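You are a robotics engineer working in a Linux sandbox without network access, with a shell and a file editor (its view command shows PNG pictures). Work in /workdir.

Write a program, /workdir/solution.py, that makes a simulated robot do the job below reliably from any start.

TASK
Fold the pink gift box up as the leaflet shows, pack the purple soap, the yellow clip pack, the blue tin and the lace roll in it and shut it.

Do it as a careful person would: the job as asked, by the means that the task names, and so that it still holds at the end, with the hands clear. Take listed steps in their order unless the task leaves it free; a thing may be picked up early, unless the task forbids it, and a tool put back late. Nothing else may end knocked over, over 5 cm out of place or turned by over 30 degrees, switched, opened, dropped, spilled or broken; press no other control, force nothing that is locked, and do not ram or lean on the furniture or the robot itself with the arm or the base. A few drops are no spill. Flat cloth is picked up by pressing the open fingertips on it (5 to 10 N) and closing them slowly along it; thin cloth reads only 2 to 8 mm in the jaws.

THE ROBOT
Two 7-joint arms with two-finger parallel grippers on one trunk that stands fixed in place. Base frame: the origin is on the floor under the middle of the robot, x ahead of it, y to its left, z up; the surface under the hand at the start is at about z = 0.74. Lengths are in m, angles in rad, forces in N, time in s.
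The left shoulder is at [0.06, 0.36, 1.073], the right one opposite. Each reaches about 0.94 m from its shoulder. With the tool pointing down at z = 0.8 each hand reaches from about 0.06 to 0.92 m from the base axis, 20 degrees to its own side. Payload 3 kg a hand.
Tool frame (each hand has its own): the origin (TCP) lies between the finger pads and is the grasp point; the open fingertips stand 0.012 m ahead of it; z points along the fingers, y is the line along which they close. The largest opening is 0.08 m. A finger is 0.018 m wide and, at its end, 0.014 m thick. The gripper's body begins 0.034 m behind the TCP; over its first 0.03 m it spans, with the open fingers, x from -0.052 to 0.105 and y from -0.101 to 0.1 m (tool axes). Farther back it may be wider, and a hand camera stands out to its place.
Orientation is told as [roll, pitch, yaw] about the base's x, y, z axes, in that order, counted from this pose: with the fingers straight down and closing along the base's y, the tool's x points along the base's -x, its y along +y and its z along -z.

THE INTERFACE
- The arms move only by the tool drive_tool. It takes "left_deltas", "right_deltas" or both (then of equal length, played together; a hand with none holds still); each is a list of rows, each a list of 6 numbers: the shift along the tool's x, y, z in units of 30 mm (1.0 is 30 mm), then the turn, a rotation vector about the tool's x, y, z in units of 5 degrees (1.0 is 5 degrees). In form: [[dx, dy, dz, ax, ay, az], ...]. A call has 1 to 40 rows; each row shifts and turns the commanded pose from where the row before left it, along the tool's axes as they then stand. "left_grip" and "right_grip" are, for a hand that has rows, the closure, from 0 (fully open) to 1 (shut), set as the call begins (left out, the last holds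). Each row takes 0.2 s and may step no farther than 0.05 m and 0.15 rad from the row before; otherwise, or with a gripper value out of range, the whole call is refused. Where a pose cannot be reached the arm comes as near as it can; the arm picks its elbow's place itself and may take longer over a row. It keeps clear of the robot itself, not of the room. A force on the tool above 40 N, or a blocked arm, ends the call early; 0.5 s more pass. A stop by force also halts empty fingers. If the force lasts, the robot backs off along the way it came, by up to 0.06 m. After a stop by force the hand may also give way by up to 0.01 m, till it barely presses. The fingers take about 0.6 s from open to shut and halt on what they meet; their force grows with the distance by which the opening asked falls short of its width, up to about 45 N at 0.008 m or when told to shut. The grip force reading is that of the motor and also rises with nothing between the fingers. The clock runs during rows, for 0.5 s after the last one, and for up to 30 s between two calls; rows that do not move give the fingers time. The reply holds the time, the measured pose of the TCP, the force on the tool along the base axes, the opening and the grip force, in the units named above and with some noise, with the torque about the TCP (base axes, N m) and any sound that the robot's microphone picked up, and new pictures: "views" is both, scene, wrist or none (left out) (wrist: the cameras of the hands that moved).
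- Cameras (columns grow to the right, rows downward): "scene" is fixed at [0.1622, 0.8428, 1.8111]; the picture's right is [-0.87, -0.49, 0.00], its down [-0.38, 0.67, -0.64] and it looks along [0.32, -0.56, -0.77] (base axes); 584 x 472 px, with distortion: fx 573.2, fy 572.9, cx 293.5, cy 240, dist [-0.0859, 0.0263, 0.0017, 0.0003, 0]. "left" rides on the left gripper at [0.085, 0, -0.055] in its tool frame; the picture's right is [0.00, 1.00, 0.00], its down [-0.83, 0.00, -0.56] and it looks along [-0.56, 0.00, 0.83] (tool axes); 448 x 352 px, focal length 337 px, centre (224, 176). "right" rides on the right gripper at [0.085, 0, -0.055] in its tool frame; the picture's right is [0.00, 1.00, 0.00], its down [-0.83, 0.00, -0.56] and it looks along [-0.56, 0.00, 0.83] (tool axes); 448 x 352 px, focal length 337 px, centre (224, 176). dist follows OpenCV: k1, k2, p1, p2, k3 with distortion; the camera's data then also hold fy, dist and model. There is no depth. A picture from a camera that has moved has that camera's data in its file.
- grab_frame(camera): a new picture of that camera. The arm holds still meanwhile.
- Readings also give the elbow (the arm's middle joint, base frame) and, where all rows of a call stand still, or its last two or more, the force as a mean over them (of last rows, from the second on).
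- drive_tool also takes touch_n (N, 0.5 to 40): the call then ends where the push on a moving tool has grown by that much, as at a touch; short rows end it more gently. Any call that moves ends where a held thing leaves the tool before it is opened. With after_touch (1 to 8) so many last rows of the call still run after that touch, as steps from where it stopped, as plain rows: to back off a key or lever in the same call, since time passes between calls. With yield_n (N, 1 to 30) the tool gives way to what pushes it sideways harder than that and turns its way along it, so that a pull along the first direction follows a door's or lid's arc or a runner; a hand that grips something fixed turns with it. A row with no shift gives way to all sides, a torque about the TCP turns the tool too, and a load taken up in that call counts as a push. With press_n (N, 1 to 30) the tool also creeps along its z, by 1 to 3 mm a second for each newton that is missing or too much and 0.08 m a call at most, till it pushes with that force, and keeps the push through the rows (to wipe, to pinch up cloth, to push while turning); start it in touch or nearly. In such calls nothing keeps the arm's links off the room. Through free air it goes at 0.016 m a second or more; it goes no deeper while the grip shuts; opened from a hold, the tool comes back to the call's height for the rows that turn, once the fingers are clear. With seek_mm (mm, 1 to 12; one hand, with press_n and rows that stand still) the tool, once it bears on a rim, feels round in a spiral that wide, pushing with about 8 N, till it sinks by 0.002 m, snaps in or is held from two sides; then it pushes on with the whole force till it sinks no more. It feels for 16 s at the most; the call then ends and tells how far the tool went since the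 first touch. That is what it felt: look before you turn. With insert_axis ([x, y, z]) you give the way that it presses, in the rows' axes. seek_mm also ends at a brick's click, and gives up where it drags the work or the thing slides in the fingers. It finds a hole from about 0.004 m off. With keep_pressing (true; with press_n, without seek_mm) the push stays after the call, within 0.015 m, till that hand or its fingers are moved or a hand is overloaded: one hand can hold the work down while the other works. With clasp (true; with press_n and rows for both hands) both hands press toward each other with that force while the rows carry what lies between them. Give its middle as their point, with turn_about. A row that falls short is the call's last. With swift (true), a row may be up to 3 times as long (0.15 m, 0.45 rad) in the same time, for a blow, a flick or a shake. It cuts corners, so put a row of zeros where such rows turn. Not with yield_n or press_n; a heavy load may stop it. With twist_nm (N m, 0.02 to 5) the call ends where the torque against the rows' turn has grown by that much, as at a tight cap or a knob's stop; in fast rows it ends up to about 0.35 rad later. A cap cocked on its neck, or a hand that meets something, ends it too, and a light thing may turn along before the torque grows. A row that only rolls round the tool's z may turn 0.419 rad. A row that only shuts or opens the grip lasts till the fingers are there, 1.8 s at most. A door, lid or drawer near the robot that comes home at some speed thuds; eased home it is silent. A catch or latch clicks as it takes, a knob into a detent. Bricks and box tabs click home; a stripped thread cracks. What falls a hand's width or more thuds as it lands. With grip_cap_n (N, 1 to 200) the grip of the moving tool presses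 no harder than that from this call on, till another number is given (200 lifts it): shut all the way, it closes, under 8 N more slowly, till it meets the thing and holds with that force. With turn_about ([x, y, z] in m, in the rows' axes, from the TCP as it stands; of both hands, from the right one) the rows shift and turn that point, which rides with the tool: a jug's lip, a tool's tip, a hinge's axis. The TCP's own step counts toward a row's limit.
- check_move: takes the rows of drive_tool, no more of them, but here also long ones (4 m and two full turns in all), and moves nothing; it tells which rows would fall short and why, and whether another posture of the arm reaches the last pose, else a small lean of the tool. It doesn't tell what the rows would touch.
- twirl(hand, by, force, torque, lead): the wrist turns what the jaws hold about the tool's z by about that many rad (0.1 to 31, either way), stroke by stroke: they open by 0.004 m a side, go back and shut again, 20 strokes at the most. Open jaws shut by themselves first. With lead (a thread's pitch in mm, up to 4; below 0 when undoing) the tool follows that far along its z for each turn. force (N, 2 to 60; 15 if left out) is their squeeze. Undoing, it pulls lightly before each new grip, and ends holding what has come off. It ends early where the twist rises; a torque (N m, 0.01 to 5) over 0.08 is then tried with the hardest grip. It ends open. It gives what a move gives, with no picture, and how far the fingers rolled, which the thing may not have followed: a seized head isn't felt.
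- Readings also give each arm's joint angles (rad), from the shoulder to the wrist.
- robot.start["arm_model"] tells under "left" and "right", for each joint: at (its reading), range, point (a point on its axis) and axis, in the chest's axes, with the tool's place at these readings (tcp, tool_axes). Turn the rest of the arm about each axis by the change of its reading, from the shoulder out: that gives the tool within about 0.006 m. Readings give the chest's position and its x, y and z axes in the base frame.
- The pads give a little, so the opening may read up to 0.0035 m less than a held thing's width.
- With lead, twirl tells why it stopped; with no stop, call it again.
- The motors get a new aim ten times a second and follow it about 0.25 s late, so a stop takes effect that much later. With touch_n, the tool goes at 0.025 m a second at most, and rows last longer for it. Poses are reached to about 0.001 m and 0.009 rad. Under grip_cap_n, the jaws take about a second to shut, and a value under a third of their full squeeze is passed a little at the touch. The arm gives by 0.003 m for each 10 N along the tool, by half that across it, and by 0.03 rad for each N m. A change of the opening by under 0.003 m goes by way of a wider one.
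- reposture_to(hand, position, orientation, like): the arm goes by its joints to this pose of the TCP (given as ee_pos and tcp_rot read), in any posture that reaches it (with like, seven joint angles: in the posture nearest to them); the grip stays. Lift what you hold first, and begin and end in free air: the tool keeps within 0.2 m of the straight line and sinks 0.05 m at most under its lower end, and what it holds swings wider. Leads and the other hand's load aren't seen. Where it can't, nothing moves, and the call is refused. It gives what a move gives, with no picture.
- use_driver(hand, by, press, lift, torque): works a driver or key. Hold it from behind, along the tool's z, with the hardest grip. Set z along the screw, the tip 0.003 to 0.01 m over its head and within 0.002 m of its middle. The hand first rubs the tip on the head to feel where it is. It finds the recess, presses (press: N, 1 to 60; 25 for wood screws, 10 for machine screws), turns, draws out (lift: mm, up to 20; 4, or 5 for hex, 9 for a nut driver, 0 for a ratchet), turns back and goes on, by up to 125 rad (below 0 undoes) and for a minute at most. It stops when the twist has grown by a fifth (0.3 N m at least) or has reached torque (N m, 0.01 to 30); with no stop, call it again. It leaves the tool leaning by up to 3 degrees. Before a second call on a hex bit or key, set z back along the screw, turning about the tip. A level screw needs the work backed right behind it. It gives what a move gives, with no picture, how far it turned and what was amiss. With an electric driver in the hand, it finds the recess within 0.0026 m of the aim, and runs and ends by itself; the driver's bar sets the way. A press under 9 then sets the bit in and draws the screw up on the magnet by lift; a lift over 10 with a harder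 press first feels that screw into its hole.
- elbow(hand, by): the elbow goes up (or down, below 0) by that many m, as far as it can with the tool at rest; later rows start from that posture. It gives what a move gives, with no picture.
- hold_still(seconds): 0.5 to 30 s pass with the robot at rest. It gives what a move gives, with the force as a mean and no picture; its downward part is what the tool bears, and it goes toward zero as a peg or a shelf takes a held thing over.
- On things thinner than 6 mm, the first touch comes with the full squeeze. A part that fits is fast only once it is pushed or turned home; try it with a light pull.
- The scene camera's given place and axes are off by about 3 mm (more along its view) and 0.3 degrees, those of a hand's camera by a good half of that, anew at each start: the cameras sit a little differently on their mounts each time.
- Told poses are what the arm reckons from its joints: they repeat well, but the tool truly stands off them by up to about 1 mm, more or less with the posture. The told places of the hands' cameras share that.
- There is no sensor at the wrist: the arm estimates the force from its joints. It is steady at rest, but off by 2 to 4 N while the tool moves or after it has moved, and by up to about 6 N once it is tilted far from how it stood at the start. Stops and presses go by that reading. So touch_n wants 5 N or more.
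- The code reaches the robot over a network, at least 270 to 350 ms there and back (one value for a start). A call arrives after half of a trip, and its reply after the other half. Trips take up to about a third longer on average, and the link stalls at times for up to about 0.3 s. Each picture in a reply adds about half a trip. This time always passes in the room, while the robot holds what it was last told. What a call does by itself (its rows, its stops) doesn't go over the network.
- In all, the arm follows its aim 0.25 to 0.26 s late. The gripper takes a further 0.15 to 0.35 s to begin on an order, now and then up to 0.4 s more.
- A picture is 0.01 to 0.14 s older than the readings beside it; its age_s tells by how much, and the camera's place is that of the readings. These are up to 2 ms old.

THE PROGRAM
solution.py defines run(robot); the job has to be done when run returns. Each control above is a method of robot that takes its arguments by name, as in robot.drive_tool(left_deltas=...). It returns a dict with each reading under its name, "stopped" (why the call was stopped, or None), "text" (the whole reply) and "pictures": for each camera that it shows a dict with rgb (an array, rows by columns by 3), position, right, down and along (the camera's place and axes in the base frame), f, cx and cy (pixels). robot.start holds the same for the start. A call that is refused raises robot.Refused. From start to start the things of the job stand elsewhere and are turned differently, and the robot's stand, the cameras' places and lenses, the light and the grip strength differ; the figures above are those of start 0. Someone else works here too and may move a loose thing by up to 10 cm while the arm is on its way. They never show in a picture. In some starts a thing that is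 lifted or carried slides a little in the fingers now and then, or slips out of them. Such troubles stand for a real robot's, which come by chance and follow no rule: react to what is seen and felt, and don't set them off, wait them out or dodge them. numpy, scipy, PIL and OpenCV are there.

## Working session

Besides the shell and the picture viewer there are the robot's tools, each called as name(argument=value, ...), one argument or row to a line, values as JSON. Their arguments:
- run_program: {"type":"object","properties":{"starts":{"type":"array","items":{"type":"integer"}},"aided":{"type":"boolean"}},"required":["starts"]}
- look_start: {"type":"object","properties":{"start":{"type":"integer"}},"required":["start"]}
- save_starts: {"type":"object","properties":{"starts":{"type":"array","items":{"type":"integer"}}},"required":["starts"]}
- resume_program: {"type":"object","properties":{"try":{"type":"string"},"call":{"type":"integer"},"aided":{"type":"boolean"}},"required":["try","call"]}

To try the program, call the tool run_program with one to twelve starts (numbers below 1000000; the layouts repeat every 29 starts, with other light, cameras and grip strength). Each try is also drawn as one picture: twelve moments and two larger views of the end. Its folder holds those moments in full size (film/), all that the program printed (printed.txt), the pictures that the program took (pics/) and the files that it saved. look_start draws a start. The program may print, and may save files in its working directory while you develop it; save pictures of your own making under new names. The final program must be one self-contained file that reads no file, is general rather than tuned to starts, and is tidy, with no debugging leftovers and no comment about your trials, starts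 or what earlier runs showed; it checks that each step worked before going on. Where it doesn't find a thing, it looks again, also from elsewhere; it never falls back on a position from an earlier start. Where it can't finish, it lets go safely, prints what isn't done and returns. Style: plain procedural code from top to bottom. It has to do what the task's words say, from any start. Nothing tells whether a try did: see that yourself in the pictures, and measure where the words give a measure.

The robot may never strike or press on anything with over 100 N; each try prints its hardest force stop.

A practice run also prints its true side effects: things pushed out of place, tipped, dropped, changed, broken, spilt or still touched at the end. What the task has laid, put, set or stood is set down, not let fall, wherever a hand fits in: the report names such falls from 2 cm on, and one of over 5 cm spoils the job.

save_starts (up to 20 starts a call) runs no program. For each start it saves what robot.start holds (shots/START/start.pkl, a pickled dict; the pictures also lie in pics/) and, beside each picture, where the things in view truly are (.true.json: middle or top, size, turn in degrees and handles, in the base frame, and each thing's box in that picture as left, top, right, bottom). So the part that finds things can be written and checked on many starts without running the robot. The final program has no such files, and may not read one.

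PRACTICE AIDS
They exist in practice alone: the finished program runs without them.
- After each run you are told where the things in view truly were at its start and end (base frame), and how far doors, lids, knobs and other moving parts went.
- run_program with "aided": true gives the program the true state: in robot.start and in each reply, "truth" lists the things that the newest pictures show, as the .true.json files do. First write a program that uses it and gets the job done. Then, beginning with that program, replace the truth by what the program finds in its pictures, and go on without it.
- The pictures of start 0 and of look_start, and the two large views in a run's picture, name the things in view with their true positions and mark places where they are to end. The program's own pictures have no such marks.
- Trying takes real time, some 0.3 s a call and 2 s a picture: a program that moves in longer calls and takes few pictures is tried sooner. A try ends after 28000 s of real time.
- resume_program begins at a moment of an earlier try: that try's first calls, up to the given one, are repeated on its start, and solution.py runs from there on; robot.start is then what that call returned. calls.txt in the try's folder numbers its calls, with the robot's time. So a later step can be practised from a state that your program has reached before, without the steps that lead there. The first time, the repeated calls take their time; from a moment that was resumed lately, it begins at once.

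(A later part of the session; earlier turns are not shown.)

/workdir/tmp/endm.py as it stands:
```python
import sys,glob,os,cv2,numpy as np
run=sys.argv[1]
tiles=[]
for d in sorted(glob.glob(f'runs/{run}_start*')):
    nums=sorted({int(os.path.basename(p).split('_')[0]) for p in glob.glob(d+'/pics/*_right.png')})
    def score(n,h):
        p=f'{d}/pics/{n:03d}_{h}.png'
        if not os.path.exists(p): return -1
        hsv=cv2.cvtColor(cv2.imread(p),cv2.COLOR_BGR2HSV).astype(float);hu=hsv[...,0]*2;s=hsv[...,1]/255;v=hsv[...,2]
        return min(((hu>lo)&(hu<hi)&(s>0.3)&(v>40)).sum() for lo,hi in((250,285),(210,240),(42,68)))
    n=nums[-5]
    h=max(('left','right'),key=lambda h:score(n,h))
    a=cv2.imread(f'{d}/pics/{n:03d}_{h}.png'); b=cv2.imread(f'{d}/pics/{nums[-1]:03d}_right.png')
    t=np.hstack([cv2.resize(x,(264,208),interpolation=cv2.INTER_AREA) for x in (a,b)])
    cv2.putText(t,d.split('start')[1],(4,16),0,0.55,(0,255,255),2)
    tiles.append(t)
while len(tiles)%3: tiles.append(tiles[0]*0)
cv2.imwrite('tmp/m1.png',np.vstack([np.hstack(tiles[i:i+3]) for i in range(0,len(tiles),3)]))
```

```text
The box is folded, packed and shut.

start 138: the program ran to its end; ended at 1419 s after 485 calls; force stops 1, the hardest at 46 N; side effects: none; picture: runs/094_start138/film.png
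truly, at the start (base frame, m): pink gift box middle [0.644, 0.155, 0.741], turned -30.0 degrees; purple soap middle [0.64, -0.241, 0.757], turned 173.0 degrees; pink gift box inside top [0.645, 0.157, 0.743], turned -30.0 degrees; yellow clip pack middle [0.557, -0.231, 0.756], turned 173.0 degrees; blue tin middle [0.568, -0.141, 0.757], turned 173.0 degrees; lace roll middle [0.651, -0.151, 0.757], turned 173.0 degrees; pink gift box left back ear middle [0.588, 0.291, 0.741], turned to 0.0 degrees (shut 90.0, open 0.0); pink gift box left side middle [0.543, 0.213, 0.741], turned to 0.0 degrees (shut 90.0, open 0.0); pink gift box back wall middle [0.689, 0.235, 0.741], turned to -0.0 degrees (shut 90.0, open 0.0); pink gift box left lid wing middle [0.641, 0.364, 0.741], turned to 0.0 degrees (shut 90.0, open 0.0); pink gift box left front ear middle [0.497, 0.132, 0.741], turned to -0.0 degrees (shut 90.0, open 0.0); pink gift box lid middle [0.731, 0.309, 0.741], turned to -0.0 degrees (shut 90.0, open 0.0); pink gift box front wall middle [0.599, 0.076, 0.741], turned to -0.0 degrees (shut 90.0, open 0.0); pink gift box wall top middle [0.585, 0.052, 0.741], turned to -0.0 degrees (shut 90.0, open 0.0); board of goods middle [0.603, -0.194, 0.744], turned 173.0 degrees; pink gift box inner wall middle [0.571, 0.028, 0.741], turned to -0.0 degrees (shut 90.0, open 0.0)
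truly, at the end (base frame, m): pink gift box left lid wing middle [0.462, 0.17, 0.772], turned to 87.8 degrees (shut 90.0, open 0.0); pink gift box right lid wing middle [0.521, 0.004, 0.772], turned to 87.9 degrees (shut 90.0, open 0.0); pink gift box left side middle [0.459, 0.173, 0.766], turned to 89.4 degrees (shut 90.0, open 0.0); pink gift box right side middle [0.52, 0.0, 0.766], turned to 90.0 degrees (shut 90.0, open 0.0); pink gift box left back ear middle [0.528, 0.168, 0.766], turned to 90.0 degrees (shut 90.0, open 0.0); pink gift box right front ear middle [0.451, 0.007, 0.766], turned to 89.6 degrees (shut 90.0, open 0.0); pink gift box wall top middle [0.43, 0.065, 0.791], turned to 84.0 degrees (shut 90.0, open 0.0); pink gift box lid middle [0.494, 0.088, 0.79], turned to 90.0 degrees (shut 90.0, open 0.0); pink gift box lid flap middle [0.437, 0.068, 0.769], turned to 92.2 degrees (shut 90.0, open 0.0); pink gift box inner wall middle [0.433, 0.066, 0.767], turned to 95.1 degrees (shut 90.0, open 0.0); pink gift box front wall middle [0.427, 0.064, 0.766], turned to 89.4 degrees (shut 90.0, open 0.0); pink gift box back wall middle [0.552, 0.109, 0.766], turned to 90.5 degrees (shut 90.0, open 0.0); board of goods middle [0.603, -0.194, 0.744], turned 173.0 degrees
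truly, parts that move: pink gift box left back ear turns from 90 (shut) to 0 (open) degrees: 0 at the start, 0 to 151 on the way, 90 at the end; pink gift box left side turns from 90 (shut) to 0 (open) degrees: 0 at the start, 0 to 134 on the way, 89.4 at the end; pink gift box back wall turns from 90 (shut) to 0 (open) degrees: -0 at the start, -0.6 to 90.5 on the way, 90.5 at the end; pink gift box left lid wing turns from 90 (shut) to 0 (open) degrees: 0 at the start, 0 to 95.4 on the way, 87.8 at the end; pink gift box left front ear turns from 90 (shut) to 0 (open) degrees: -0 at the start, -0 to 151.3 on the way, 89.6 at the end; pink gift box lid turns from 90 (shut) to 0 (open) degrees: -0 at the start, -0 to 90 on the way, 90 at the end; pink gift box front wall turns from 90 (shut) to 0 (open) degrees: -0 at the start, -1.7 to 90.5 on the way, 89.4 at the end; pink gift box wall top turns from 90 (shut) to 0 (open) degrees: -0 at the start, -2 to 98.1 on the way, 84 at the end
front wall: stopped in row 2 (left hand): the force on the tool passed its limit at 46 N (the readings are from after the stop); the commanded pose is now the measured one
yellow clip pack: a finger came down on something
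The box is folded, packed and shut.

start 139: the program ran to its end; ended at 1072 s after 370 calls; force stops 0; side effects: none; picture: runs/094_start139/film.png
truly, at the start (base frame, m): pink gift box middle [0.647, 0.082, 0.741], turned 82.0 degrees; purple soap middle [0.576, -0.22, 0.757], turned -99.0 degrees; pink gift box inside top [0.645, 0.082, 0.743], turned 82.0 degrees; yellow clip pack middle [0.564, -0.303, 0.756], turned -99.0 degrees; blue tin middle [0.474, -0.29, 0.757], turned -99.0 degrees; lace roll middle [0.486, -0.207, 0.757], turned -99.0 degrees; pink gift box back wall middle [0.557, 0.095, 0.741], turned to -0.0 degrees (shut 90.0, open 0.0); pink gift box lid middle [0.472, 0.108, 0.741], turned to -0.0 degrees (shut 90.0, open 0.0); board of goods middle [0.527, -0.256, 0.744], turned -99.0 degrees; pink gift box left lid wing middle [0.454, 0.004, 0.741], turned to 0.0 degrees (shut 90.0, open 0.0); pink gift box left back ear middle [0.54, -0.02, 0.741], turned to 0.0 degrees (shut 90.0, open 0.0); pink gift box right lid wing middle [0.484, 0.212, 0.741], turned to 0.0 degrees (shut 90.0, open 0.0); pink gift box right back ear middle [0.574, 0.21, 0.741], turned to 0.0 degrees (shut 90.0, open 0.0); pink gift box lid flap middle [0.391, 0.12, 0.741], turned to 0.0 degrees (shut 90.0, open 0.0); pink gift box left side middle [0.63, -0.033, 0.741], turned to 0.0 degrees (shut 90.0, open 0.0); pink gift box right side middle [0.664, 0.197, 0.741], turned to 0.0 degrees (shut 90.0, open 0.0)
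truly, at the end (base frame, m): pink gift box left lid wing middle [0.458, 0.163, 0.771], turned to 87.8 degrees (shut 90.0, open 0.0); pink gift box right lid wing middle [0.52, -0.001, 0.771], turned to 87.8 degrees (shut 90.0, open 0.0); pink gift box left side middle [0.455, 0.166, 0.766], turned to 89.7 degrees (shut 90.0, open 0.0); pink gift box right side middle [0.52, -0.006, 0.766], turned to 89.3 degrees (shut 90.0, open 0.0); pink gift box right front ear middle [0.45, 0.0, 0.766], turned to 89.6 degrees (shut 90.0, open 0.0); pink gift box left back ear middle [0.524, 0.163, 0.766], turned to 90.1 degrees (shut 90.0, open 0.0); pink gift box wall top middle [0.428, 0.058, 0.791], turned to 84.4 degrees (shut 90.0, open 0.0); pink gift box lid middle [0.492, 0.082, 0.789], turned to 90.5 degrees (shut 90.0, open 0.0); pink gift box lid flap middle [0.435, 0.061, 0.768], turned to 92.1 degrees (shut 90.0, open 0.0); pink gift box inner wall middle [0.431, 0.059, 0.767], turned to 94.7 degrees (shut 90.0, open 0.0); pink gift box front wall middle [0.425, 0.057, 0.766], turned to 89.4 degrees (shut 90.0, open 0.0); pink gift box back wall middle [0.55, 0.104, 0.766], turned to 90.4 degrees (shut 90.0, open 0.0); board of goods middle [0.527, -0.256, 0.744], turned -99.0 degrees
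truly, parts that move: pink gift box back wall turns from 90 (shut) to 0 (open) degrees: -0 at the start, -0.6 to 90.5 on the way, 90.4 at the end; pink gift box lid turns from 90 (shut) to 0 (open) degrees: -0 at the start, -0.1 to 90.5 on the way, 90.5 at the end; pink gift box left lid wing turns from 90 (shut) to 0 (open) degrees: 0 at the start, 0 to 94.4 on the way, 87.8 at the end; pink gift box left back ear turns from 90 (shut) to 0 (open) degrees: 0 at the start, -3.1 to 154 on the way, 90.1 at the end; pink gift box right lid wing turns from 90 (shut) to 0 (open) degrees: 0 at the start, 0 to 98.2 on the way, 87.8 at the end; pink gift box right back ear turns from 90 (shut) to 0 (open) degrees: 0 at the start, -3.8 to 150.6 on the way, 89.9 at the end; pink gift box lid flap turns from 90 (shut) to 0 (open) degrees: 0 at the start, 0 to 154.9 on the way, 92.1 at the end; pink gift box left side turns from 90 (shut) to 0 (open) degrees: 0 at the start, 0 to 136 on the way, 89.7 at the end
The box is folded, packed and shut.

start 140: the program ran to its end; ended at 1151 s after 392 calls; force stops 0; side effects: none; picture: runs/094_start140/film.png
truly, at the start (base frame, m): pink gift box middle [0.532, 0.219, 0.741], turned 179.0 degrees; purple soap middle [0.727, -0.292, 0.757], turned 165.0 degrees; pink gift box inside top [0.532, 0.217, 0.743], turned 179.0 degrees; yellow clip pack middle [0.646, -0.271, 0.756], turned 165.0 degrees; blue tin middle [0.669, -0.183, 0.757], turned 165.0 degrees; lace roll middle [0.75, -0.204, 0.757], turned 165.0 degrees; pink gift box left side middle [0.648, 0.217, 0.741], turned to 0.0 degrees (shut 90.0, open 0.0); pink gift box left back ear middle [0.646, 0.126, 0.741], turned to 0.0 degrees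 (shut 90.0, open 0.0); pink gift box back wall middle [0.53, 0.128, 0.741], turned to -0.0 degrees (shut 90.0, open 0.0); pink gift box front wall middle [0.534, 0.31, 0.741], turned to -0.0 degrees (shut 90.0, open 0.0); pink gift box left front ear middle [0.65, 0.309, 0.741], turned to -0.0 degrees (shut 90.0, open 0.0); pink gift box wall top middle [0.534, 0.338, 0.741], turned to -0.0 degrees (shut 90.0, open 0.0); board of goods middle [0.697, -0.24, 0.744], turned 165.0 degrees; pink gift box inner wall middle [0.535, 0.366, 0.741], turned to -0.0 degrees (shut 90.0, open 0.0); pink gift box left lid wing middle [0.633, 0.037, 0.741], turned to 0.0 degrees (shut 90.0, open 0.0); pink gift box lid middle [0.528, 0.042, 0.741], turned to -0.0 degrees (shut 90.0, open 0.0)
truly, at the end (base frame, m): pink gift box middle [0.483, 0.086, 0.741], turned -70.0 degrees; pink gift box left lid wing middle [0.455, 0.169, 0.772], turned to 87.7 degrees (shut 90.0, open 0.0); pink gift box right lid wing middle [0.514, 0.004, 0.772], turned to 87.8 degrees (shut 90.0, open 0.0); pink gift box left side middle [0.452, 0.172, 0.766], turned to 89.2 degrees (shut 90.0, open 0.0); pink gift box right side middle [0.514, -0.001, 0.766], turned to 89.4 degrees (shut 90.0, open 0.0); pink gift box left back ear middle [0.521, 0.168, 0.766], turned to 89.9 degrees (shut 90.0, open 0.0); pink gift box right front ear middle [0.444, 0.005, 0.766], turned to 89.6 degrees (shut 90.0, open 0.0); pink gift box wall top middle [0.423, 0.064, 0.791], turned to 84.6 degrees (shut 90.0, open 0.0); pink gift box lid middle [0.487, 0.087, 0.79], turned to 89.8 degrees (shut 90.0, open 0.0); pink gift box lid flap middle [0.43, 0.067, 0.77], turned to 91.6 degrees (shut 90.0, open 0.0);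 pink gift box inner wall middle [0.427, 0.066, 0.767], turned to 94.5 degrees (shut 90.0, open 0.0); pink gift box back wall middle [0.545, 0.108, 0.766], turned to 90.4 degrees (shut 90.0, open 0.0); pink gift box front wall middle [0.42, 0.063, 0.766], turned to 89.4 degrees (shut 90.0, open 0.0); board of goods middle [0.697, -0.239, 0.744], turned 166.0 degrees
truly, parts that move: pink gift box left side turns from 90 (shut) to 0 (open) degrees: 0 at the start, 0 to 135.3 on the way, 89.2 at the end; pink gift box left back ear turns from 90 (shut) to 0 (open) degrees: 0 at the start, -1.9 to 152.2 on the way, 89.9 at the end; pink gift box back wall turns from 90 (shut) to 0 (open) degrees: -0 at the start, -0.6 to 90.5 on the way, 90.4 at the end; pink gift box front wall turns from 90 (shut) to 0 (open) degrees: -0 at the start, -0.1 to 90.5 on the way, 89.4 at the end; pink gift box left front ear turns from 90 (shut) to 0 (open) degrees: -0 at the start, -1.9 to 151.7 on the way, 89.6 at the end; pink gift box wall top turns from 90 (shut) to 0 (open) degrees: -0 at the start, -0 to 98.2 on the way, 84.6 at the end; pink gift box inner wall turns from 90 (shut) to 0 (open) degrees: -0 at the start, -0 to 108.3 on the way, 94.5 at the end; pink gift box left lid wing turns from 90 (shut) to 0 (open) degrees: 0 at the start, 0 to 95.3 on the way, 87.7 at the end
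purple soap: a finger came down on something
blue tin: stopped in row 7 (right hand): the held thing left the tool; the commanded pose is now the measured one
The box is folded, packed and shut.

start 141: the program ran to its end; ended at 1355 s after 440 calls; force stops 0; side effects: none; picture: runs/094_start141/film.png
truly, at the start (base frame, m): pink gift box middle [0.451, 0.18, 0.741], turned -32.0 degrees; purple soap middle [0.503, -0.074, 0.757], turned -46.0 degrees; pink gift box inside top [0.452, 0.182, 0.743], turned -32.0 degrees; yellow clip pack middle [0.561, -0.135, 0.756], turned -46.0 degrees; blue tin middle [0.495, -0.198, 0.757], turned -46.0 degrees; lace roll middle [0.437, -0.137, 0.757], turned -46.0 degrees; pink gift box back wall middle [0.499, 0.258, 0.741], turned to -0.0 degrees (shut 90.0, open 0.0); pink gift box lid middle [0.544, 0.331, 0.741], turned to -0.0 degrees (shut 90.0, open 0.0); board of goods middle [0.501, -0.134, 0.744], turned -46.0 degrees; pink gift box right lid wing middle [0.635, 0.278, 0.741], turned to 0.0 degrees (shut 90.0, open 0.0); pink gift box right back ear middle [0.598, 0.197, 0.741], turned to 0.0 degrees (shut 90.0, open 0.0); pink gift box lid flap middle [0.587, 0.4, 0.741], turned to 0.0 degrees (shut 90.0, open 0.0); pink gift box right side middle [0.55, 0.119, 0.741], turned to 0.0 degrees (shut 90.0, open 0.0); pink gift box left lid wing middle [0.456, 0.389, 0.741], turned to 0.0 degrees (shut 90.0, open 0.0); pink gift box left back ear middle [0.4, 0.318, 0.741], turned to 0.0 degrees (shut 90.0, open 0.0); pink gift box left side middle [0.352, 0.241, 0.741], turned to -0.0 degrees (shut 90.0, open 0.0)
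truly, at the end (base frame, m): pink gift box left lid wing middle [0.547, 0.135, 0.771], turned to 87.8 degrees (shut 90.0, open 0.0); pink gift box right lid wing middle [0.611, -0.028, 0.771], turned to 87.8 degrees (shut 90.0, open 0.0); pink gift box left side middle [0.544, 0.138, 0.766], turned to 89.3 degrees (shut 90.0, open 0.0); pink gift box right side middle [0.611, -0.033, 0.766], turned to 89.3 degrees (shut 90.0, open 0.0); pink gift box left back ear middle [0.613, 0.136, 0.766], turned to 90.0 degrees (shut 90.0, open 0.0); pink gift box right front ear middle [0.541, -0.029, 0.766], turned to 89.6 degrees (shut 90.0, open 0.0); pink gift box wall top middle [0.518, 0.03, 0.791], turned to 81.1 degrees (shut 90.0, open 0.0); board of goods middle [0.495, -0.141, 0.744], turned -46.0 degrees; pink gift box lid middle [0.582, 0.054, 0.789], turned to 90.5 degrees (shut 90.0, open 0.0); pink gift box lid flap middle [0.526, 0.032, 0.768], turned to 92.2 degrees (shut 90.0, open 0.0); pink gift box inner wall middle [0.522, 0.031, 0.767], turned to 97.9 degrees (shut 90.0, open 0.0); pink gift box back wall middle [0.639, 0.077, 0.766], turned to 90.5 degrees (shut 90.0, open 0.0); pink gift box front wall middle [0.515, 0.028, 0.766], turned to 89.5 degrees (shut 90.0, open 0.0); box leaflet middle [0.912, 0.185, 0.873], turned -87.0 degrees; green shorts middle [0.946, -0.138, 0.777], its own corners (two of the hem, then the upper outer ends) [[0.908, -0.114, 0.741], [0.927, -0.2, 0.742], [0.977, -0.162, 0.742], [0.992, -0.113, 0.741]], the middle of its top edge [1.038, -0.132, 0.746], 24% lying open
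truly, parts that move: pink gift box back wall turns from 90 (shut) to 0 (open) degrees: -0 at the start, -0.5 to 90.5 on the way, 90.5 at the end; pink gift box lid turns from 90 (shut) to 0 (open) degrees: -0 at the start, -0.1 to 90.5 on the way, 90.5 at the end; pink gift box right lid wing turns from 90 (shut) to 0 (open) degrees: 0 at the start, 0 to 98 on the way, 87.8 at the end; pink gift box right back ear turns from 90 (shut) to 0 (open) degrees: 0 at the start, -2.7 to 149.7 on the way, 88.8 at the end; pink gift box lid flap turns from 90 (shut) to 0 (open) degrees: 0 at the start, 0 to 155.1 on the way, 92.2 at the end; pink gift box right side turns from 90 (shut) to 0 (open) degrees: 0 at the start, 0 to 135.8 on the way, 89.3 at the end; pink gift box left lid wing turns from 90 (shut) to 0 (open) degrees: 0 at the start, 0 to 95.7 on the way, 87.8 at the end; pink gift box left back ear turns from 90 (shut) to 0 (open) degrees: 0 at the start, -2.8 to 152.3 on the way, 90 at the end
on the way to a look: the left arm fell short
The box is folded, packed and shut.

start 142: the program ran to its end; ended at 1246 s after 433 calls; force stops 0; side effects: none; picture: runs/094_start142/film.png
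truly, at the start (base frame, m): pink gift box middle [0.519, 0.229, 0.741], turned -6.0 degrees; purple soap middle [0.554, -0.127, 0.757], turned -121.0 degrees; pink gift box inside top [0.519, 0.231, 0.743], turned -6.0 degrees; yellow clip pack middle [0.512, -0.199, 0.756], turned -121.0 degrees; blue tin middle [0.433, -0.153, 0.757], turned -121.0 degrees; lace roll middle [0.476, -0.08, 0.757], turned -121.0 degrees; pink gift box front wall middle [0.51, 0.138, 0.741], turned to -0.0 degrees (shut 90.0, open 0.0); pink gift box wall top middle [0.507, 0.111, 0.741], turned to -0.0 degrees (shut 90.0, open 0.0); pink gift box left side middle [0.404, 0.241, 0.741], turned to 0.0 degrees (shut 90.0, open 0.0); pink gift box left front ear middle [0.394, 0.149, 0.741], turned to -0.0 degrees (shut 90.0, open 0.0); pink gift box inner wall middle [0.504, 0.083, 0.741], turned to -0.0 degrees (shut 90.0, open 0.0); pink gift box back wall middle [0.528, 0.32, 0.741], turned to -0.0 degrees (shut 90.0, open 0.0); pink gift box right side middle [0.635, 0.217, 0.741], turned to 0.0 degrees (shut 90.0, open 0.0); pink gift box left back ear middle [0.413, 0.331, 0.741], turned to 0.0 degrees (shut 90.0, open 0.0); pink gift box right front ear middle [0.625, 0.125, 0.741], turned to -0.0 degrees (shut 90.0, open 0.0); pink gift box right back ear middle [0.644, 0.308, 0.741], turned to 0.0 degrees (shut 90.0, open 0.0)
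truly, at the end (base frame, m): pink gift box left lid wing middle [0.426, 0.19, 0.771], turned to 87.8 degrees (shut 90.0, open 0.0); pink gift box right lid wing middle [0.485, 0.024, 0.771], turned to 87.8 degrees (shut 90.0, open 0.0); pink gift box left side middle [0.423, 0.193, 0.766], turned to 89.6 degrees (shut 90.0, open 0.0); pink gift box right side middle [0.485, 0.02, 0.766], turned to 89.6 degrees (shut 90.0, open 0.0); pink gift box left back ear middle [0.492, 0.188, 0.766], turned to 90.0 degrees (shut 90.0, open 0.0); pink gift box right front ear middle [0.415, 0.026, 0.766], turned to 89.6 degrees (shut 90.0, open 0.0); pink gift box wall top middle [0.394, 0.085, 0.791], turned to 84.3 degrees (shut 90.0, open 0.0); board of goods middle [0.496, -0.141, 0.744], turned -121.0 degrees; pink gift box lid middle [0.458, 0.108, 0.79], turned to 90.4 degrees (shut 90.0, open 0.0); pink gift box lid flap middle [0.401, 0.087, 0.768], turned to 91.0 degrees (shut 90.0, open 0.0); pink gift box inner wall middle [0.398, 0.086, 0.767], turned to 94.8 degrees (shut 90.0, open 0.0); pink gift box back wall middle [0.516, 0.129, 0.766], turned to 90.5 degrees (shut 90.0, open 0.0); pink gift box front wall middle [0.391, 0.084, 0.766], turned to 89.4 degrees (shut 90.0, open 0.0); box leaflet middle [0.872, 0.188, 0.873], turned -89.0 degrees
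truly, parts that move: pink gift box front wall turns from 90 (shut) to 0 (open) degrees: -0 at the start, -0.2 to 90.5 on the way, 89.4 at the end; pink gift box wall top turns from 90 (shut) to 0 (open) degrees: -0 at the start, -0 to 98.3 on the way, 84.3 at the end; pink gift box left side turns from 90 (shut) to 0 (open) degrees: 0 at the start, -0.1 to 136.1 on the way, 89.6 at the end; pink gift box left front ear turns from 90 (shut) to 0 (open) degrees: -0 at the start, -3.3 to 151.9 on the way, 89.6 at the end; pink gift box inner wall turns from 90 (shut) to 0 (open) degrees: -0 at the start, -0 to 100.1 on the way, 94.8 at the end; pink gift box back wall turns from 90 (shut) to 0 (open) degrees: -0 at the start, -0.7 to 90.5 on the way, 90.5 at the end; pink gift box right side turns from 90 (shut) to 0 (open) degrees: 0 at the start, 0 to 134.8 on the way, 89.6 at the end; pink gift box left back ear turns from 90 (shut) to 0 (open) degrees: 0 at the start, -3.2 to 153 on the way, 90 at the end
lace roll: stopped in row 12 (left hand): the held thing left the tool; the commanded pose is now the measured one
The box is folded, packed and shut.

start 143: the program ran to its end; ended at 1116 s after 374 calls; force stops 0; side effects: none; picture: runs/094_start143/film.png
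truly, at the start (base frame, m): pink gift box middle [0.516, 0.239, 0.741], turned -86.0 degrees; purple soap middle [0.473, -0.082, 0.757], turned 15.0 degrees; pink gift box inside top [0.518, 0.239, 0.743], turned -86.0 degrees; yellow clip pack middle [0.554, -0.061, 0.756], turned 15.0 degrees; blue tin middle [0.577, -0.149, 0.757], turned 15.0 degrees; lace roll middle [0.496, -0.17, 0.757], turned 15.0 degrees; pink gift box left side middle [0.508, 0.355, 0.741], turned to 0.0 degrees (shut 90.0, open 0.0); pink gift box left back ear middle [0.599, 0.361, 0.741], turned to 0.0 degrees (shut 90.0, open 0.0); pink gift box back wall middle [0.607, 0.246, 0.741], turned to -0.0 degrees (shut 90.0, open 0.0); pink gift box left front ear middle [0.416, 0.348, 0.741], turned to -0.0 degrees (shut 90.0, open 0.0); pink gift box left lid wing middle [0.689, 0.357, 0.741], turned to 0.0 degrees (shut 90.0, open 0.0); pink gift box front wall middle [0.425, 0.233, 0.741], turned to -0.0 degrees (shut 90.0, open 0.0); pink gift box lid middle [0.693, 0.252, 0.741], turned to -0.0 degrees (shut 90.0, open 0.0); pink gift box wall top middle [0.397, 0.231, 0.741], turned to -0.0 degrees (shut 90.0, open 0.0); pink gift box inner wall middle [0.37, 0.229, 0.741], turned to -0.0 degrees (shut 90.0, open 0.0); board of goods middle [0.524, -0.113, 0.744], turned 15.0 degrees
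truly, at the end (base frame, m): pink gift box left lid wing middle [0.455, 0.17, 0.771], turned to 87.8 degrees (shut 90.0, open 0.0); pink gift box right lid wing middle [0.512, 0.004, 0.771], turned to 87.9 degrees (shut 90.0, open 0.0); pink gift box left side middle [0.452, 0.173, 0.766], turned to 89.5 degrees (shut 90.0, open 0.0); pink gift box right side middle [0.511, -0.001, 0.766], turned to 89.8 degrees (shut 90.0, open 0.0); pink gift box left back ear middle [0.521, 0.167, 0.766], turned to 90.0 degrees (shut 90.0, open 0.0); pink gift box right front ear middle [0.442, 0.006, 0.766], turned to 89.6 degrees (shut 90.0, open 0.0); board of goods middle [0.524, -0.113, 0.744], turned 15.0 degrees; pink gift box wall top middle [0.422, 0.065, 0.791], turned to 84.9 degrees (shut 90.0, open 0.0); pink gift box lid middle [0.486, 0.087, 0.789], turned to 90.7 degrees (shut 90.0, open 0.0); pink gift box lid flap middle [0.429, 0.068, 0.768], turned to 92.1 degrees (shut 90.0, open 0.0); pink gift box back wall middle [0.545, 0.107, 0.766], turned to 90.4 degrees (shut 90.0, open 0.0); pink gift box inner wall middle [0.425, 0.067, 0.767], turned to 94.3 degrees (shut 90.0, open 0.0); pink gift box front wall middle [0.418, 0.064, 0.766], turned to 89.4 degrees (shut 90.0, open 0.0)
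truly, parts that move: pink gift box left side turns from 90 (shut) to 0 (open) degrees: 0 at the start, 0 to 137.1 on the way, 89.5 at the end; pink gift box left back ear turns from 90 (shut) to 0 (open) degrees: 0 at the start, -5.2 to 150.5 on the way, 90 at the end; pink gift box back wall turns from 90 (shut) to 0 (open) degrees: -0 at the start, -0.8 to 90.5 on the way, 90.4 at the end; pink gift box left front ear turns from 90 (shut) to 0 (open) degrees: -0 at the start, -5.3 to 151.9 on the way, 89.6 at the end; pink gift box left lid wing turns from 90 (shut) to 0 (open) degrees: 0 at the start, 0 to 99.8 on the way, 87.8 at the end; pink gift box front wall turns from 90 (shut) to 0 (open) degrees: -0 at the start, -0.3 to 90.5 on the way, 89.4 at the end; pink gift box lid turns from 90 (shut) to 0 (open) degrees: -0 at the start, -0 to 90.7 on the way, 90.7 at the end; pink gift box wall top turns from 90 (shut) to 0 (open) degrees: -0 at the start, -0 to 97.9 on the way, 84.9 at the end
The box is folded, packed and shut.
```

```bash
cd /workdir && cp solution.py old/solution_094.py && cp -r src old/src_094 && python3 tmp/endm.py 094; ls runs/094_start138 runs/094_start138/film; sed -n 105,175p runs/094_start138/calls.txt | awk '{printf "%s:%s:%s ", $1,$2,substr($4,1,4)}'
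```

```text
runs/094_start138:
calls.txt
film
film.png
pics
printed.txt
solution.py

runs/094_start138/film:
00_0s.png
01_45s.png
02_98s.png
03_142s.png
04_206s.png
05_340s.png
06_481s.png
07_747s.png
08_878s.png
09_1031s.png
10_1273s.png
11_1419s.png
105:315.4:driv 106:316.6:driv 107:322.2:driv 108:323.7:repo 109:327.3:repo 110:328.7:driv 111:329.9:chec 112:331.0:repo 113:332.1:repo 114:338.3:driv 115:340.2:driv 116:342.0:driv 117:343.9:driv 118:345.9:driv 119:347.7:driv 120:351.3:driv 121:353.1:driv 122:355.0:driv 123:356.9:driv 124:358.9:driv 125:363.7:driv 126:368.6:hold 127:372.6:driv 128:375.5:driv 129:380.4:driv 130:386.4:hold 131:390.2:driv 132:394.9:driv 133:398.0:driv 134:400.2:driv 135:404.1:hold 136:407.1:driv 137:408.9:driv 138:410.9:driv 139:412.8:driv 140:414.9:driv 141:416.8:driv 142:419.9:driv 143:421.1:driv 144:423.4:driv 145:425.0:driv 146:426.5:driv 147:429.4:hold 148:433.4:driv 149:436.4:driv 150:439.7:driv 151:440.9:driv 152:443.0:driv 153:444.7:driv 154:446.1:driv 155:447.5:driv 156:455.4:driv 157:456.6:driv 158:458.5:driv 159:462.1:driv 160:468.1:driv 161:470.6:chec 162:471.7:repo 163:472.9:repo 164:479.2:driv 165:481.0:driv 166:482.9:driv 167:487.4:driv 168:490.3:driv 169:495.2:driv 170:501.0:hold 171:504.9:driv 172:509.3:driv 173:512.4:driv 174:514.6:driv 175:518.5:hold 
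```

View /workdir/tmp/m1.png

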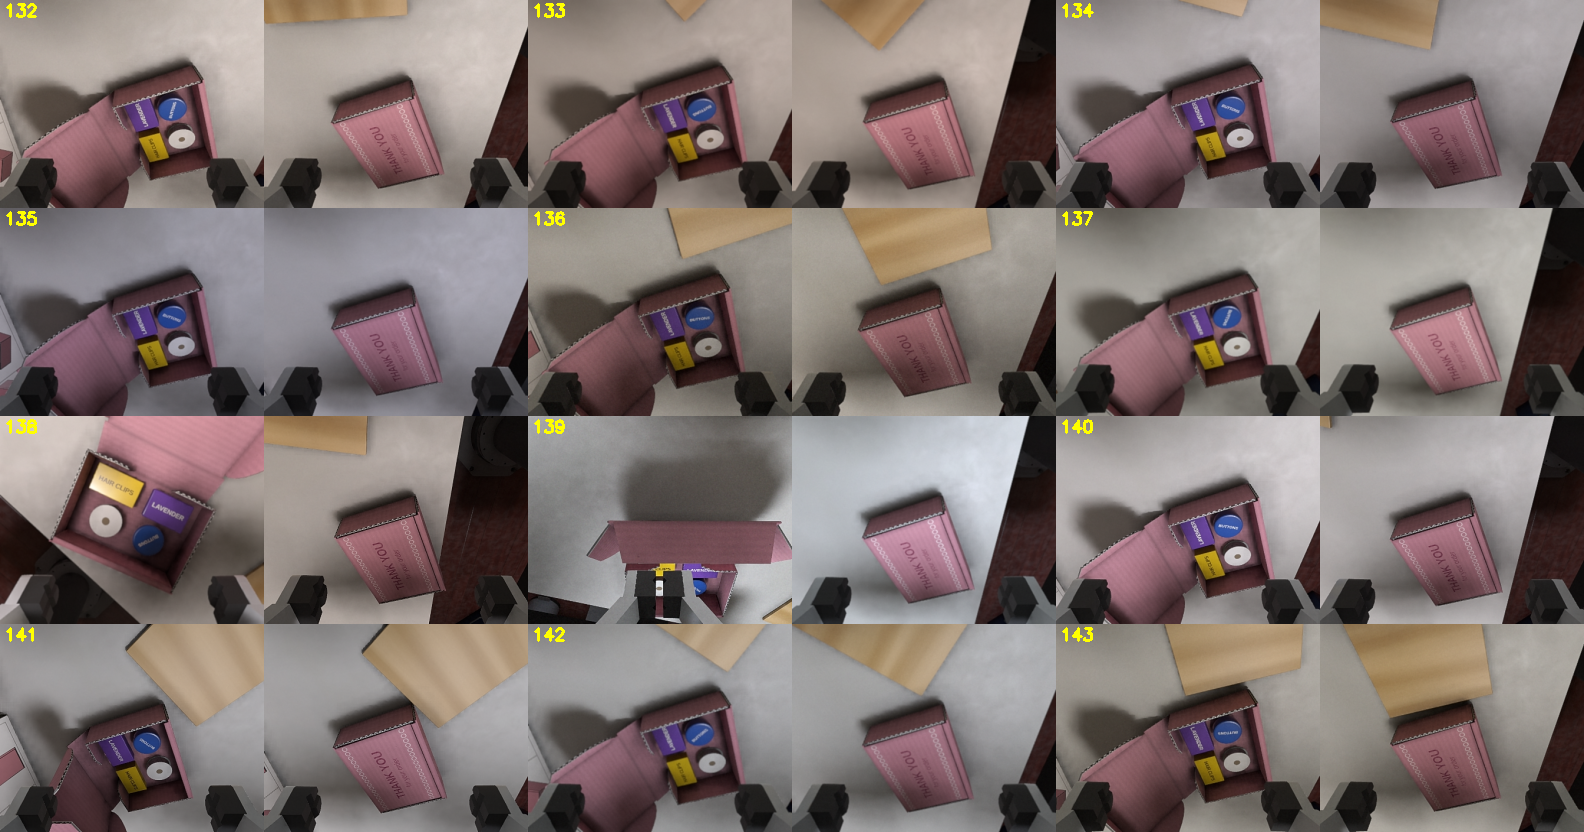

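View /workdir/runs/094_start141/film.png

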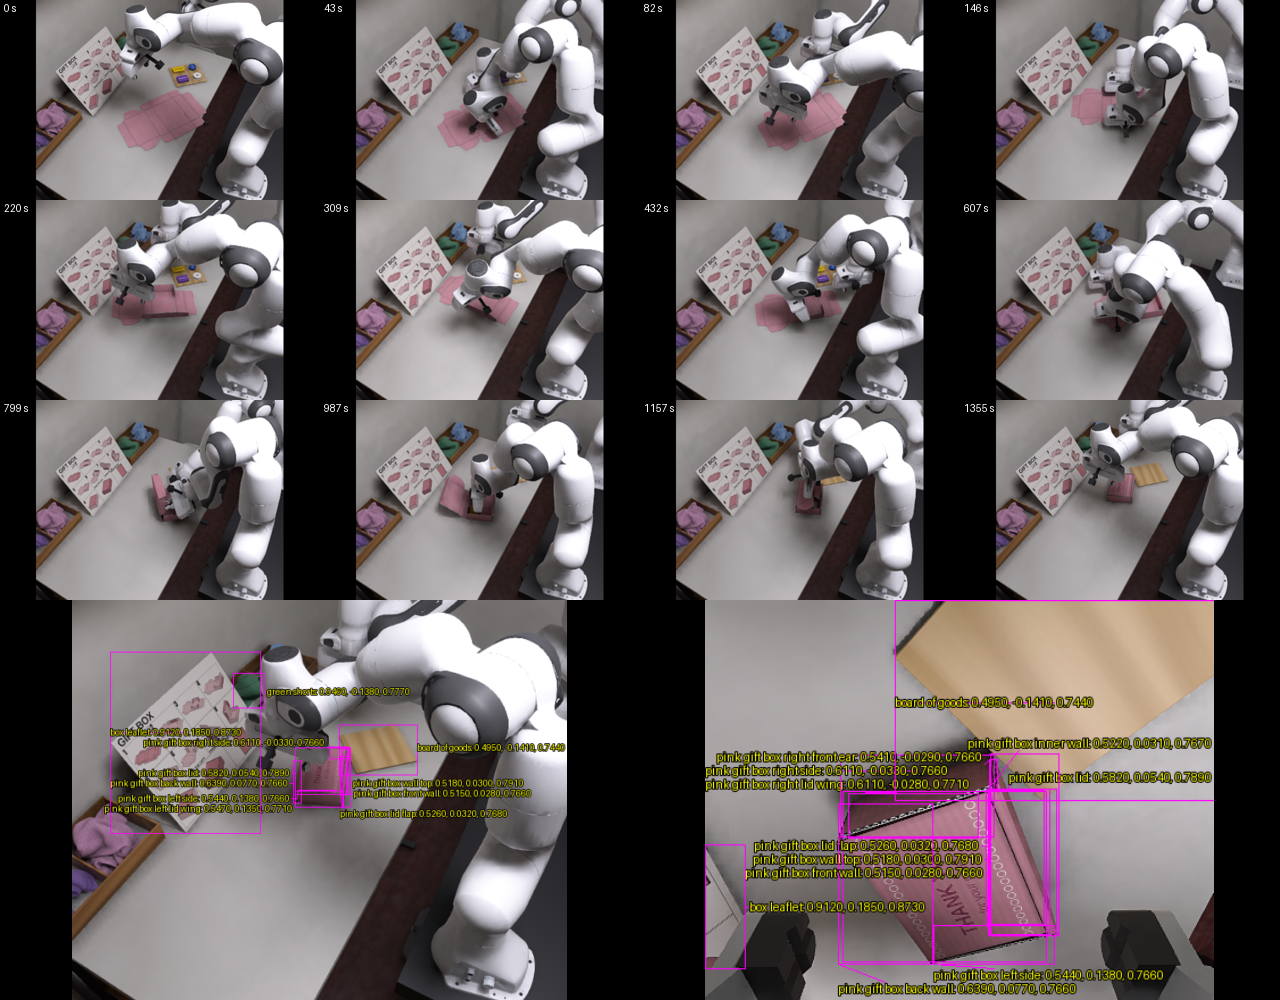

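```bash
cd /workdir && cmp solution.py old/solution_094.py && echo same && wc -l solution.py && python -m pyflakes solution.py; grep -nE "open\(|pickle|truth|imwrite|np\.save|np\.load|\.json|start [0-9]|run [0-9]|TODO|debug|dbg" solution.py; sed -n 1,60p solution.py; ls
```

```text
same
1814 solution.py
"""Fold the pink gift box, pack the four goods in it and shut it.

Lengths are in mm and angles in degrees. Poses are 4 x 4 matrices. The box frame has its origin
on the table under the middle of the base, u along the front wall, v toward the lid and z up.
Card springs back, so each crease is set by folding it too far and holding it there.
"""
import re
from functools import partial
from types import SimpleNamespace

import cv2
import numpy as np
from scipy.optimize import least_squares
from scipy.spatial.transform import Rotation

HANDS = ("left", "right")
SIDE_OF = {"left": 1, "right": -1}
TABLE_Z = 740.0
TABLE_DEPTH = 505.0     # from the table's front edge to the leaflet and the trays
SAFE_Z = 190.0          # fingertips this high over the table pass over everything
NEARLY_SHUT = 4.0
GIVE = 0.33             # of a blocked tool, in mm for each newton
TRIES = 5

state = SimpleNamespace()


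class Trouble(Exception):
    """A move or a look did not go as it should; the step may be tried again."""


class Unfinished(Exception):
    """A step has failed for good."""


# ---------------------------------------------------------------- geometry

def sin(angle):
    return np.sin(np.radians(angle))


def cos(angle):
    return np.cos(np.radians(angle))


def wrap(angle):
    return (angle + 180) % 360 - 180


def frame(position=(0, 0, 0), turn=(0, 0, 0)):
    """A pose from a position and a rotation vector."""
    pose = np.eye(4)
    pose[:3, :3] = cv2.Rodrigues(np.radians(np.array(turn, float)))[0]
    pose[:3, 3] = position
    return pose


def on_table(place):
    """The frame of a thing that lies at (x, y, yaw); also for an array of such places."""
    x, y, yaw = np.moveaxis(np.asarray(place, float), -1, 0)
__pycache__
build.sh
last.sh
lib0.py
old
pics
runs
shots
solution.py
src
start0
tmp
python3.13: No module named pyflakes
```

```bash
cd /workdir && sed -n '/^def run(/,$p' solution.py; ls -d */094* 2>/dev/null | head -20; ls tries 2>/dev/null | tail -15
```

```text
def run(robot):
    begin(robot)
    jobs = [("finding the box", survey), ("folding the box", fold_box), ("packing the goods", pack_goods),
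            ("shutting the lid", shut_box)]
    for number, (_, job) in enumerate(jobs):
        try:
            job()
        except (Trouble, Unfinished) as trouble:
            let_go()
            print(f"Stopped: {trouble}. Not done: {', '.join(name for name, _ in jobs[number:])}.")
            return
    print("The box is folded, packed and shut.")
runs/094_start132
runs/094_start133
runs/094_start134
runs/094_start135
runs/094_start136
runs/094_start137
runs/094_start138
runs/094_start139
runs/094_start140
runs/094_start141
runs/094_start142
runs/094_start143
```

```bash
cd /workdir; sed -n '/^def fold_box(/,/^def /p' solution.py; sed -n '/^def shut_box(/,/^def /p' solution.py; ls tmp | grep -i leaf; ls pics | head
```

```text
--
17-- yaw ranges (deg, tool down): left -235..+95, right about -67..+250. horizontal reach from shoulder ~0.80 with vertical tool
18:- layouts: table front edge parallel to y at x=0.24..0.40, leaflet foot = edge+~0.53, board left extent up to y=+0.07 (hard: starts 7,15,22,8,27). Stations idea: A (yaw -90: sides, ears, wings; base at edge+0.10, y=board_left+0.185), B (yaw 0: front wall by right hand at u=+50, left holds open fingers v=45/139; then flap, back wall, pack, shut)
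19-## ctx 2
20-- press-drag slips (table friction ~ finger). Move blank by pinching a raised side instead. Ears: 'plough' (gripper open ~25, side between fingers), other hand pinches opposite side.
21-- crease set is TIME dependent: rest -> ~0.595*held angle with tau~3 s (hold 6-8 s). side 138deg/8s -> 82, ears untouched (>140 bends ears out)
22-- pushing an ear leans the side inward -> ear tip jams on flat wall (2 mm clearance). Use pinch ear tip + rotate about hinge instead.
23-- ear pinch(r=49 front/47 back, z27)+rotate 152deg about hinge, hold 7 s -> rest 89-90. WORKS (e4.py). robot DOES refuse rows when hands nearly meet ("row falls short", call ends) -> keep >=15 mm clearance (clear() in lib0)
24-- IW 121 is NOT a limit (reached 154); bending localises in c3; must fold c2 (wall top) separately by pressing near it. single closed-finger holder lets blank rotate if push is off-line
def fold_box():
    """Sides, ears, front wall and back wall; the wings and the flap are creased while the lid still lies flat."""
    first = min(NAME_OF, key=lambda s: troubles_at(state.place[None], side_ways(s, True)).min())
    ears = [(s, e) for s in NAME_OF for e in (-1, 1)]
    later = [ear_ways(s, e) for s, e in ears] + [front_wall_ways(curl_front_wall)]
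    for s in (first, -first):
        crease(NAME_OF[s] + " side", partial(side_ways, s, s == first), later, 81, (70, 100))
    for s, e in ears:
        crease(ear_name(s, e), partial(ear_ways, s, e), later, 88, (78, 105))
    lock_front_wall()
    later = [wing_ways(s) for s in NAME_OF] + [flap_ways(), back_wall_ways()]
    for s in NAME_OF:
        crease(NAME_OF[s] + " wing", partial(wing_ways, s), later, 50, (38, 75))
    crease("flap", flap_ways, later[-1:], 92, (86, 120))
    state.creased.append("lid")
    crease("back wall", back_wall_ways, [packing_ways(), shutting_ways()], 41, (26, 70))


# ---------------------------------------------------------------- packing

GRIP_HEIGHT = 2.5       # of the fingertips over what a good lies on
DEEPEST = 8.5           # fingertips this high in the box leave the palm just over its walls
SQUEEZE = 15
TOUCH = 9


def other(hand):
def shut_box():
    """Tuck the wings in and press the lid home, till it is seen to stay down with no hand on it."""
    def shape(back, lid):
        return {"back wall": back, "lid": lid, **{name + " wing": 88 if lid > 45 else 55 for name in NAME_OF.values()}}

    state.margin = 0
    shapes = [shape(back, lid) for back in (35, 50, 65, 80, 90) for lid in range(0, 91, 10)]
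    for _ in range(TRIES + 1):
        if wings_inside():
            if attempt("lid", [[press_lid(hand, s) for hand in HANDS for s in NAME_OF]], carrying=False):
                state.angles.update(shape(89, 92))
                wait(5)
        elif attempt("wings", [shutting_ways()]):
            state.angles.update(shape(89, 66))
            state.place = state.place + (*box_frame()[:2, 1] * -35, 0)
        look(shapes)
        if wings_inside() and state.angles["back wall"] > 84 and state.angles["back wall"] + state.angles["lid"] > 177:
            return
    raise Unfinished("the lid would not stay shut")


# ---------------------------------------------------------------- the job

def begin(robot):
```

```bash
cd /workdir && for s in 132 133 134 135 136 137 138 139 140 141 142 143; do echo "== $s"; cat runs/094_start$s/printed.txt; done; ls runs/094_start141
```

```text
== 132
The box is folded, packed and shut.
== 133
on the way to a look: the left arm fell short
The box is folded, packed and shut.
== 134
on the way to a look: the left arm fell short
lace roll: the jaws did not close on it squarely
The box is folded, packed and shut.
== 135
The box is folded, packed and shut.
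== 136
on the way to a look: the left arm fell short
The box is folded, packed and shut.
== 137
The box is folded, packed and shut.
== 138
front wall: stopped in row 2 (left hand): the force on the tool passed its limit at 46 N (the readings are from after the stop); the commanded pose is now the measured one
yellow clip pack: a finger came down on something
The box is folded, packed and shut.
== 139
The box is folded, packed and shut.
== 140
purple soap: a finger came down on something
blue tin: stopped in row 7 (right hand): the held thing left the tool; the commanded pose is now the measured one
The box is folded, packed and shut.
== 141
on the way to a look: the left arm fell short
The box is folded, packed and shut.
== 142
lace roll: stopped in row 12 (left hand): the held thing left the tool; the commanded pose is now the measured one
The box is folded, packed and shut.
== 143
The box is folded, packed and shut.
calls.txt
film
film.png
pics
printed.txt
solution.py
```

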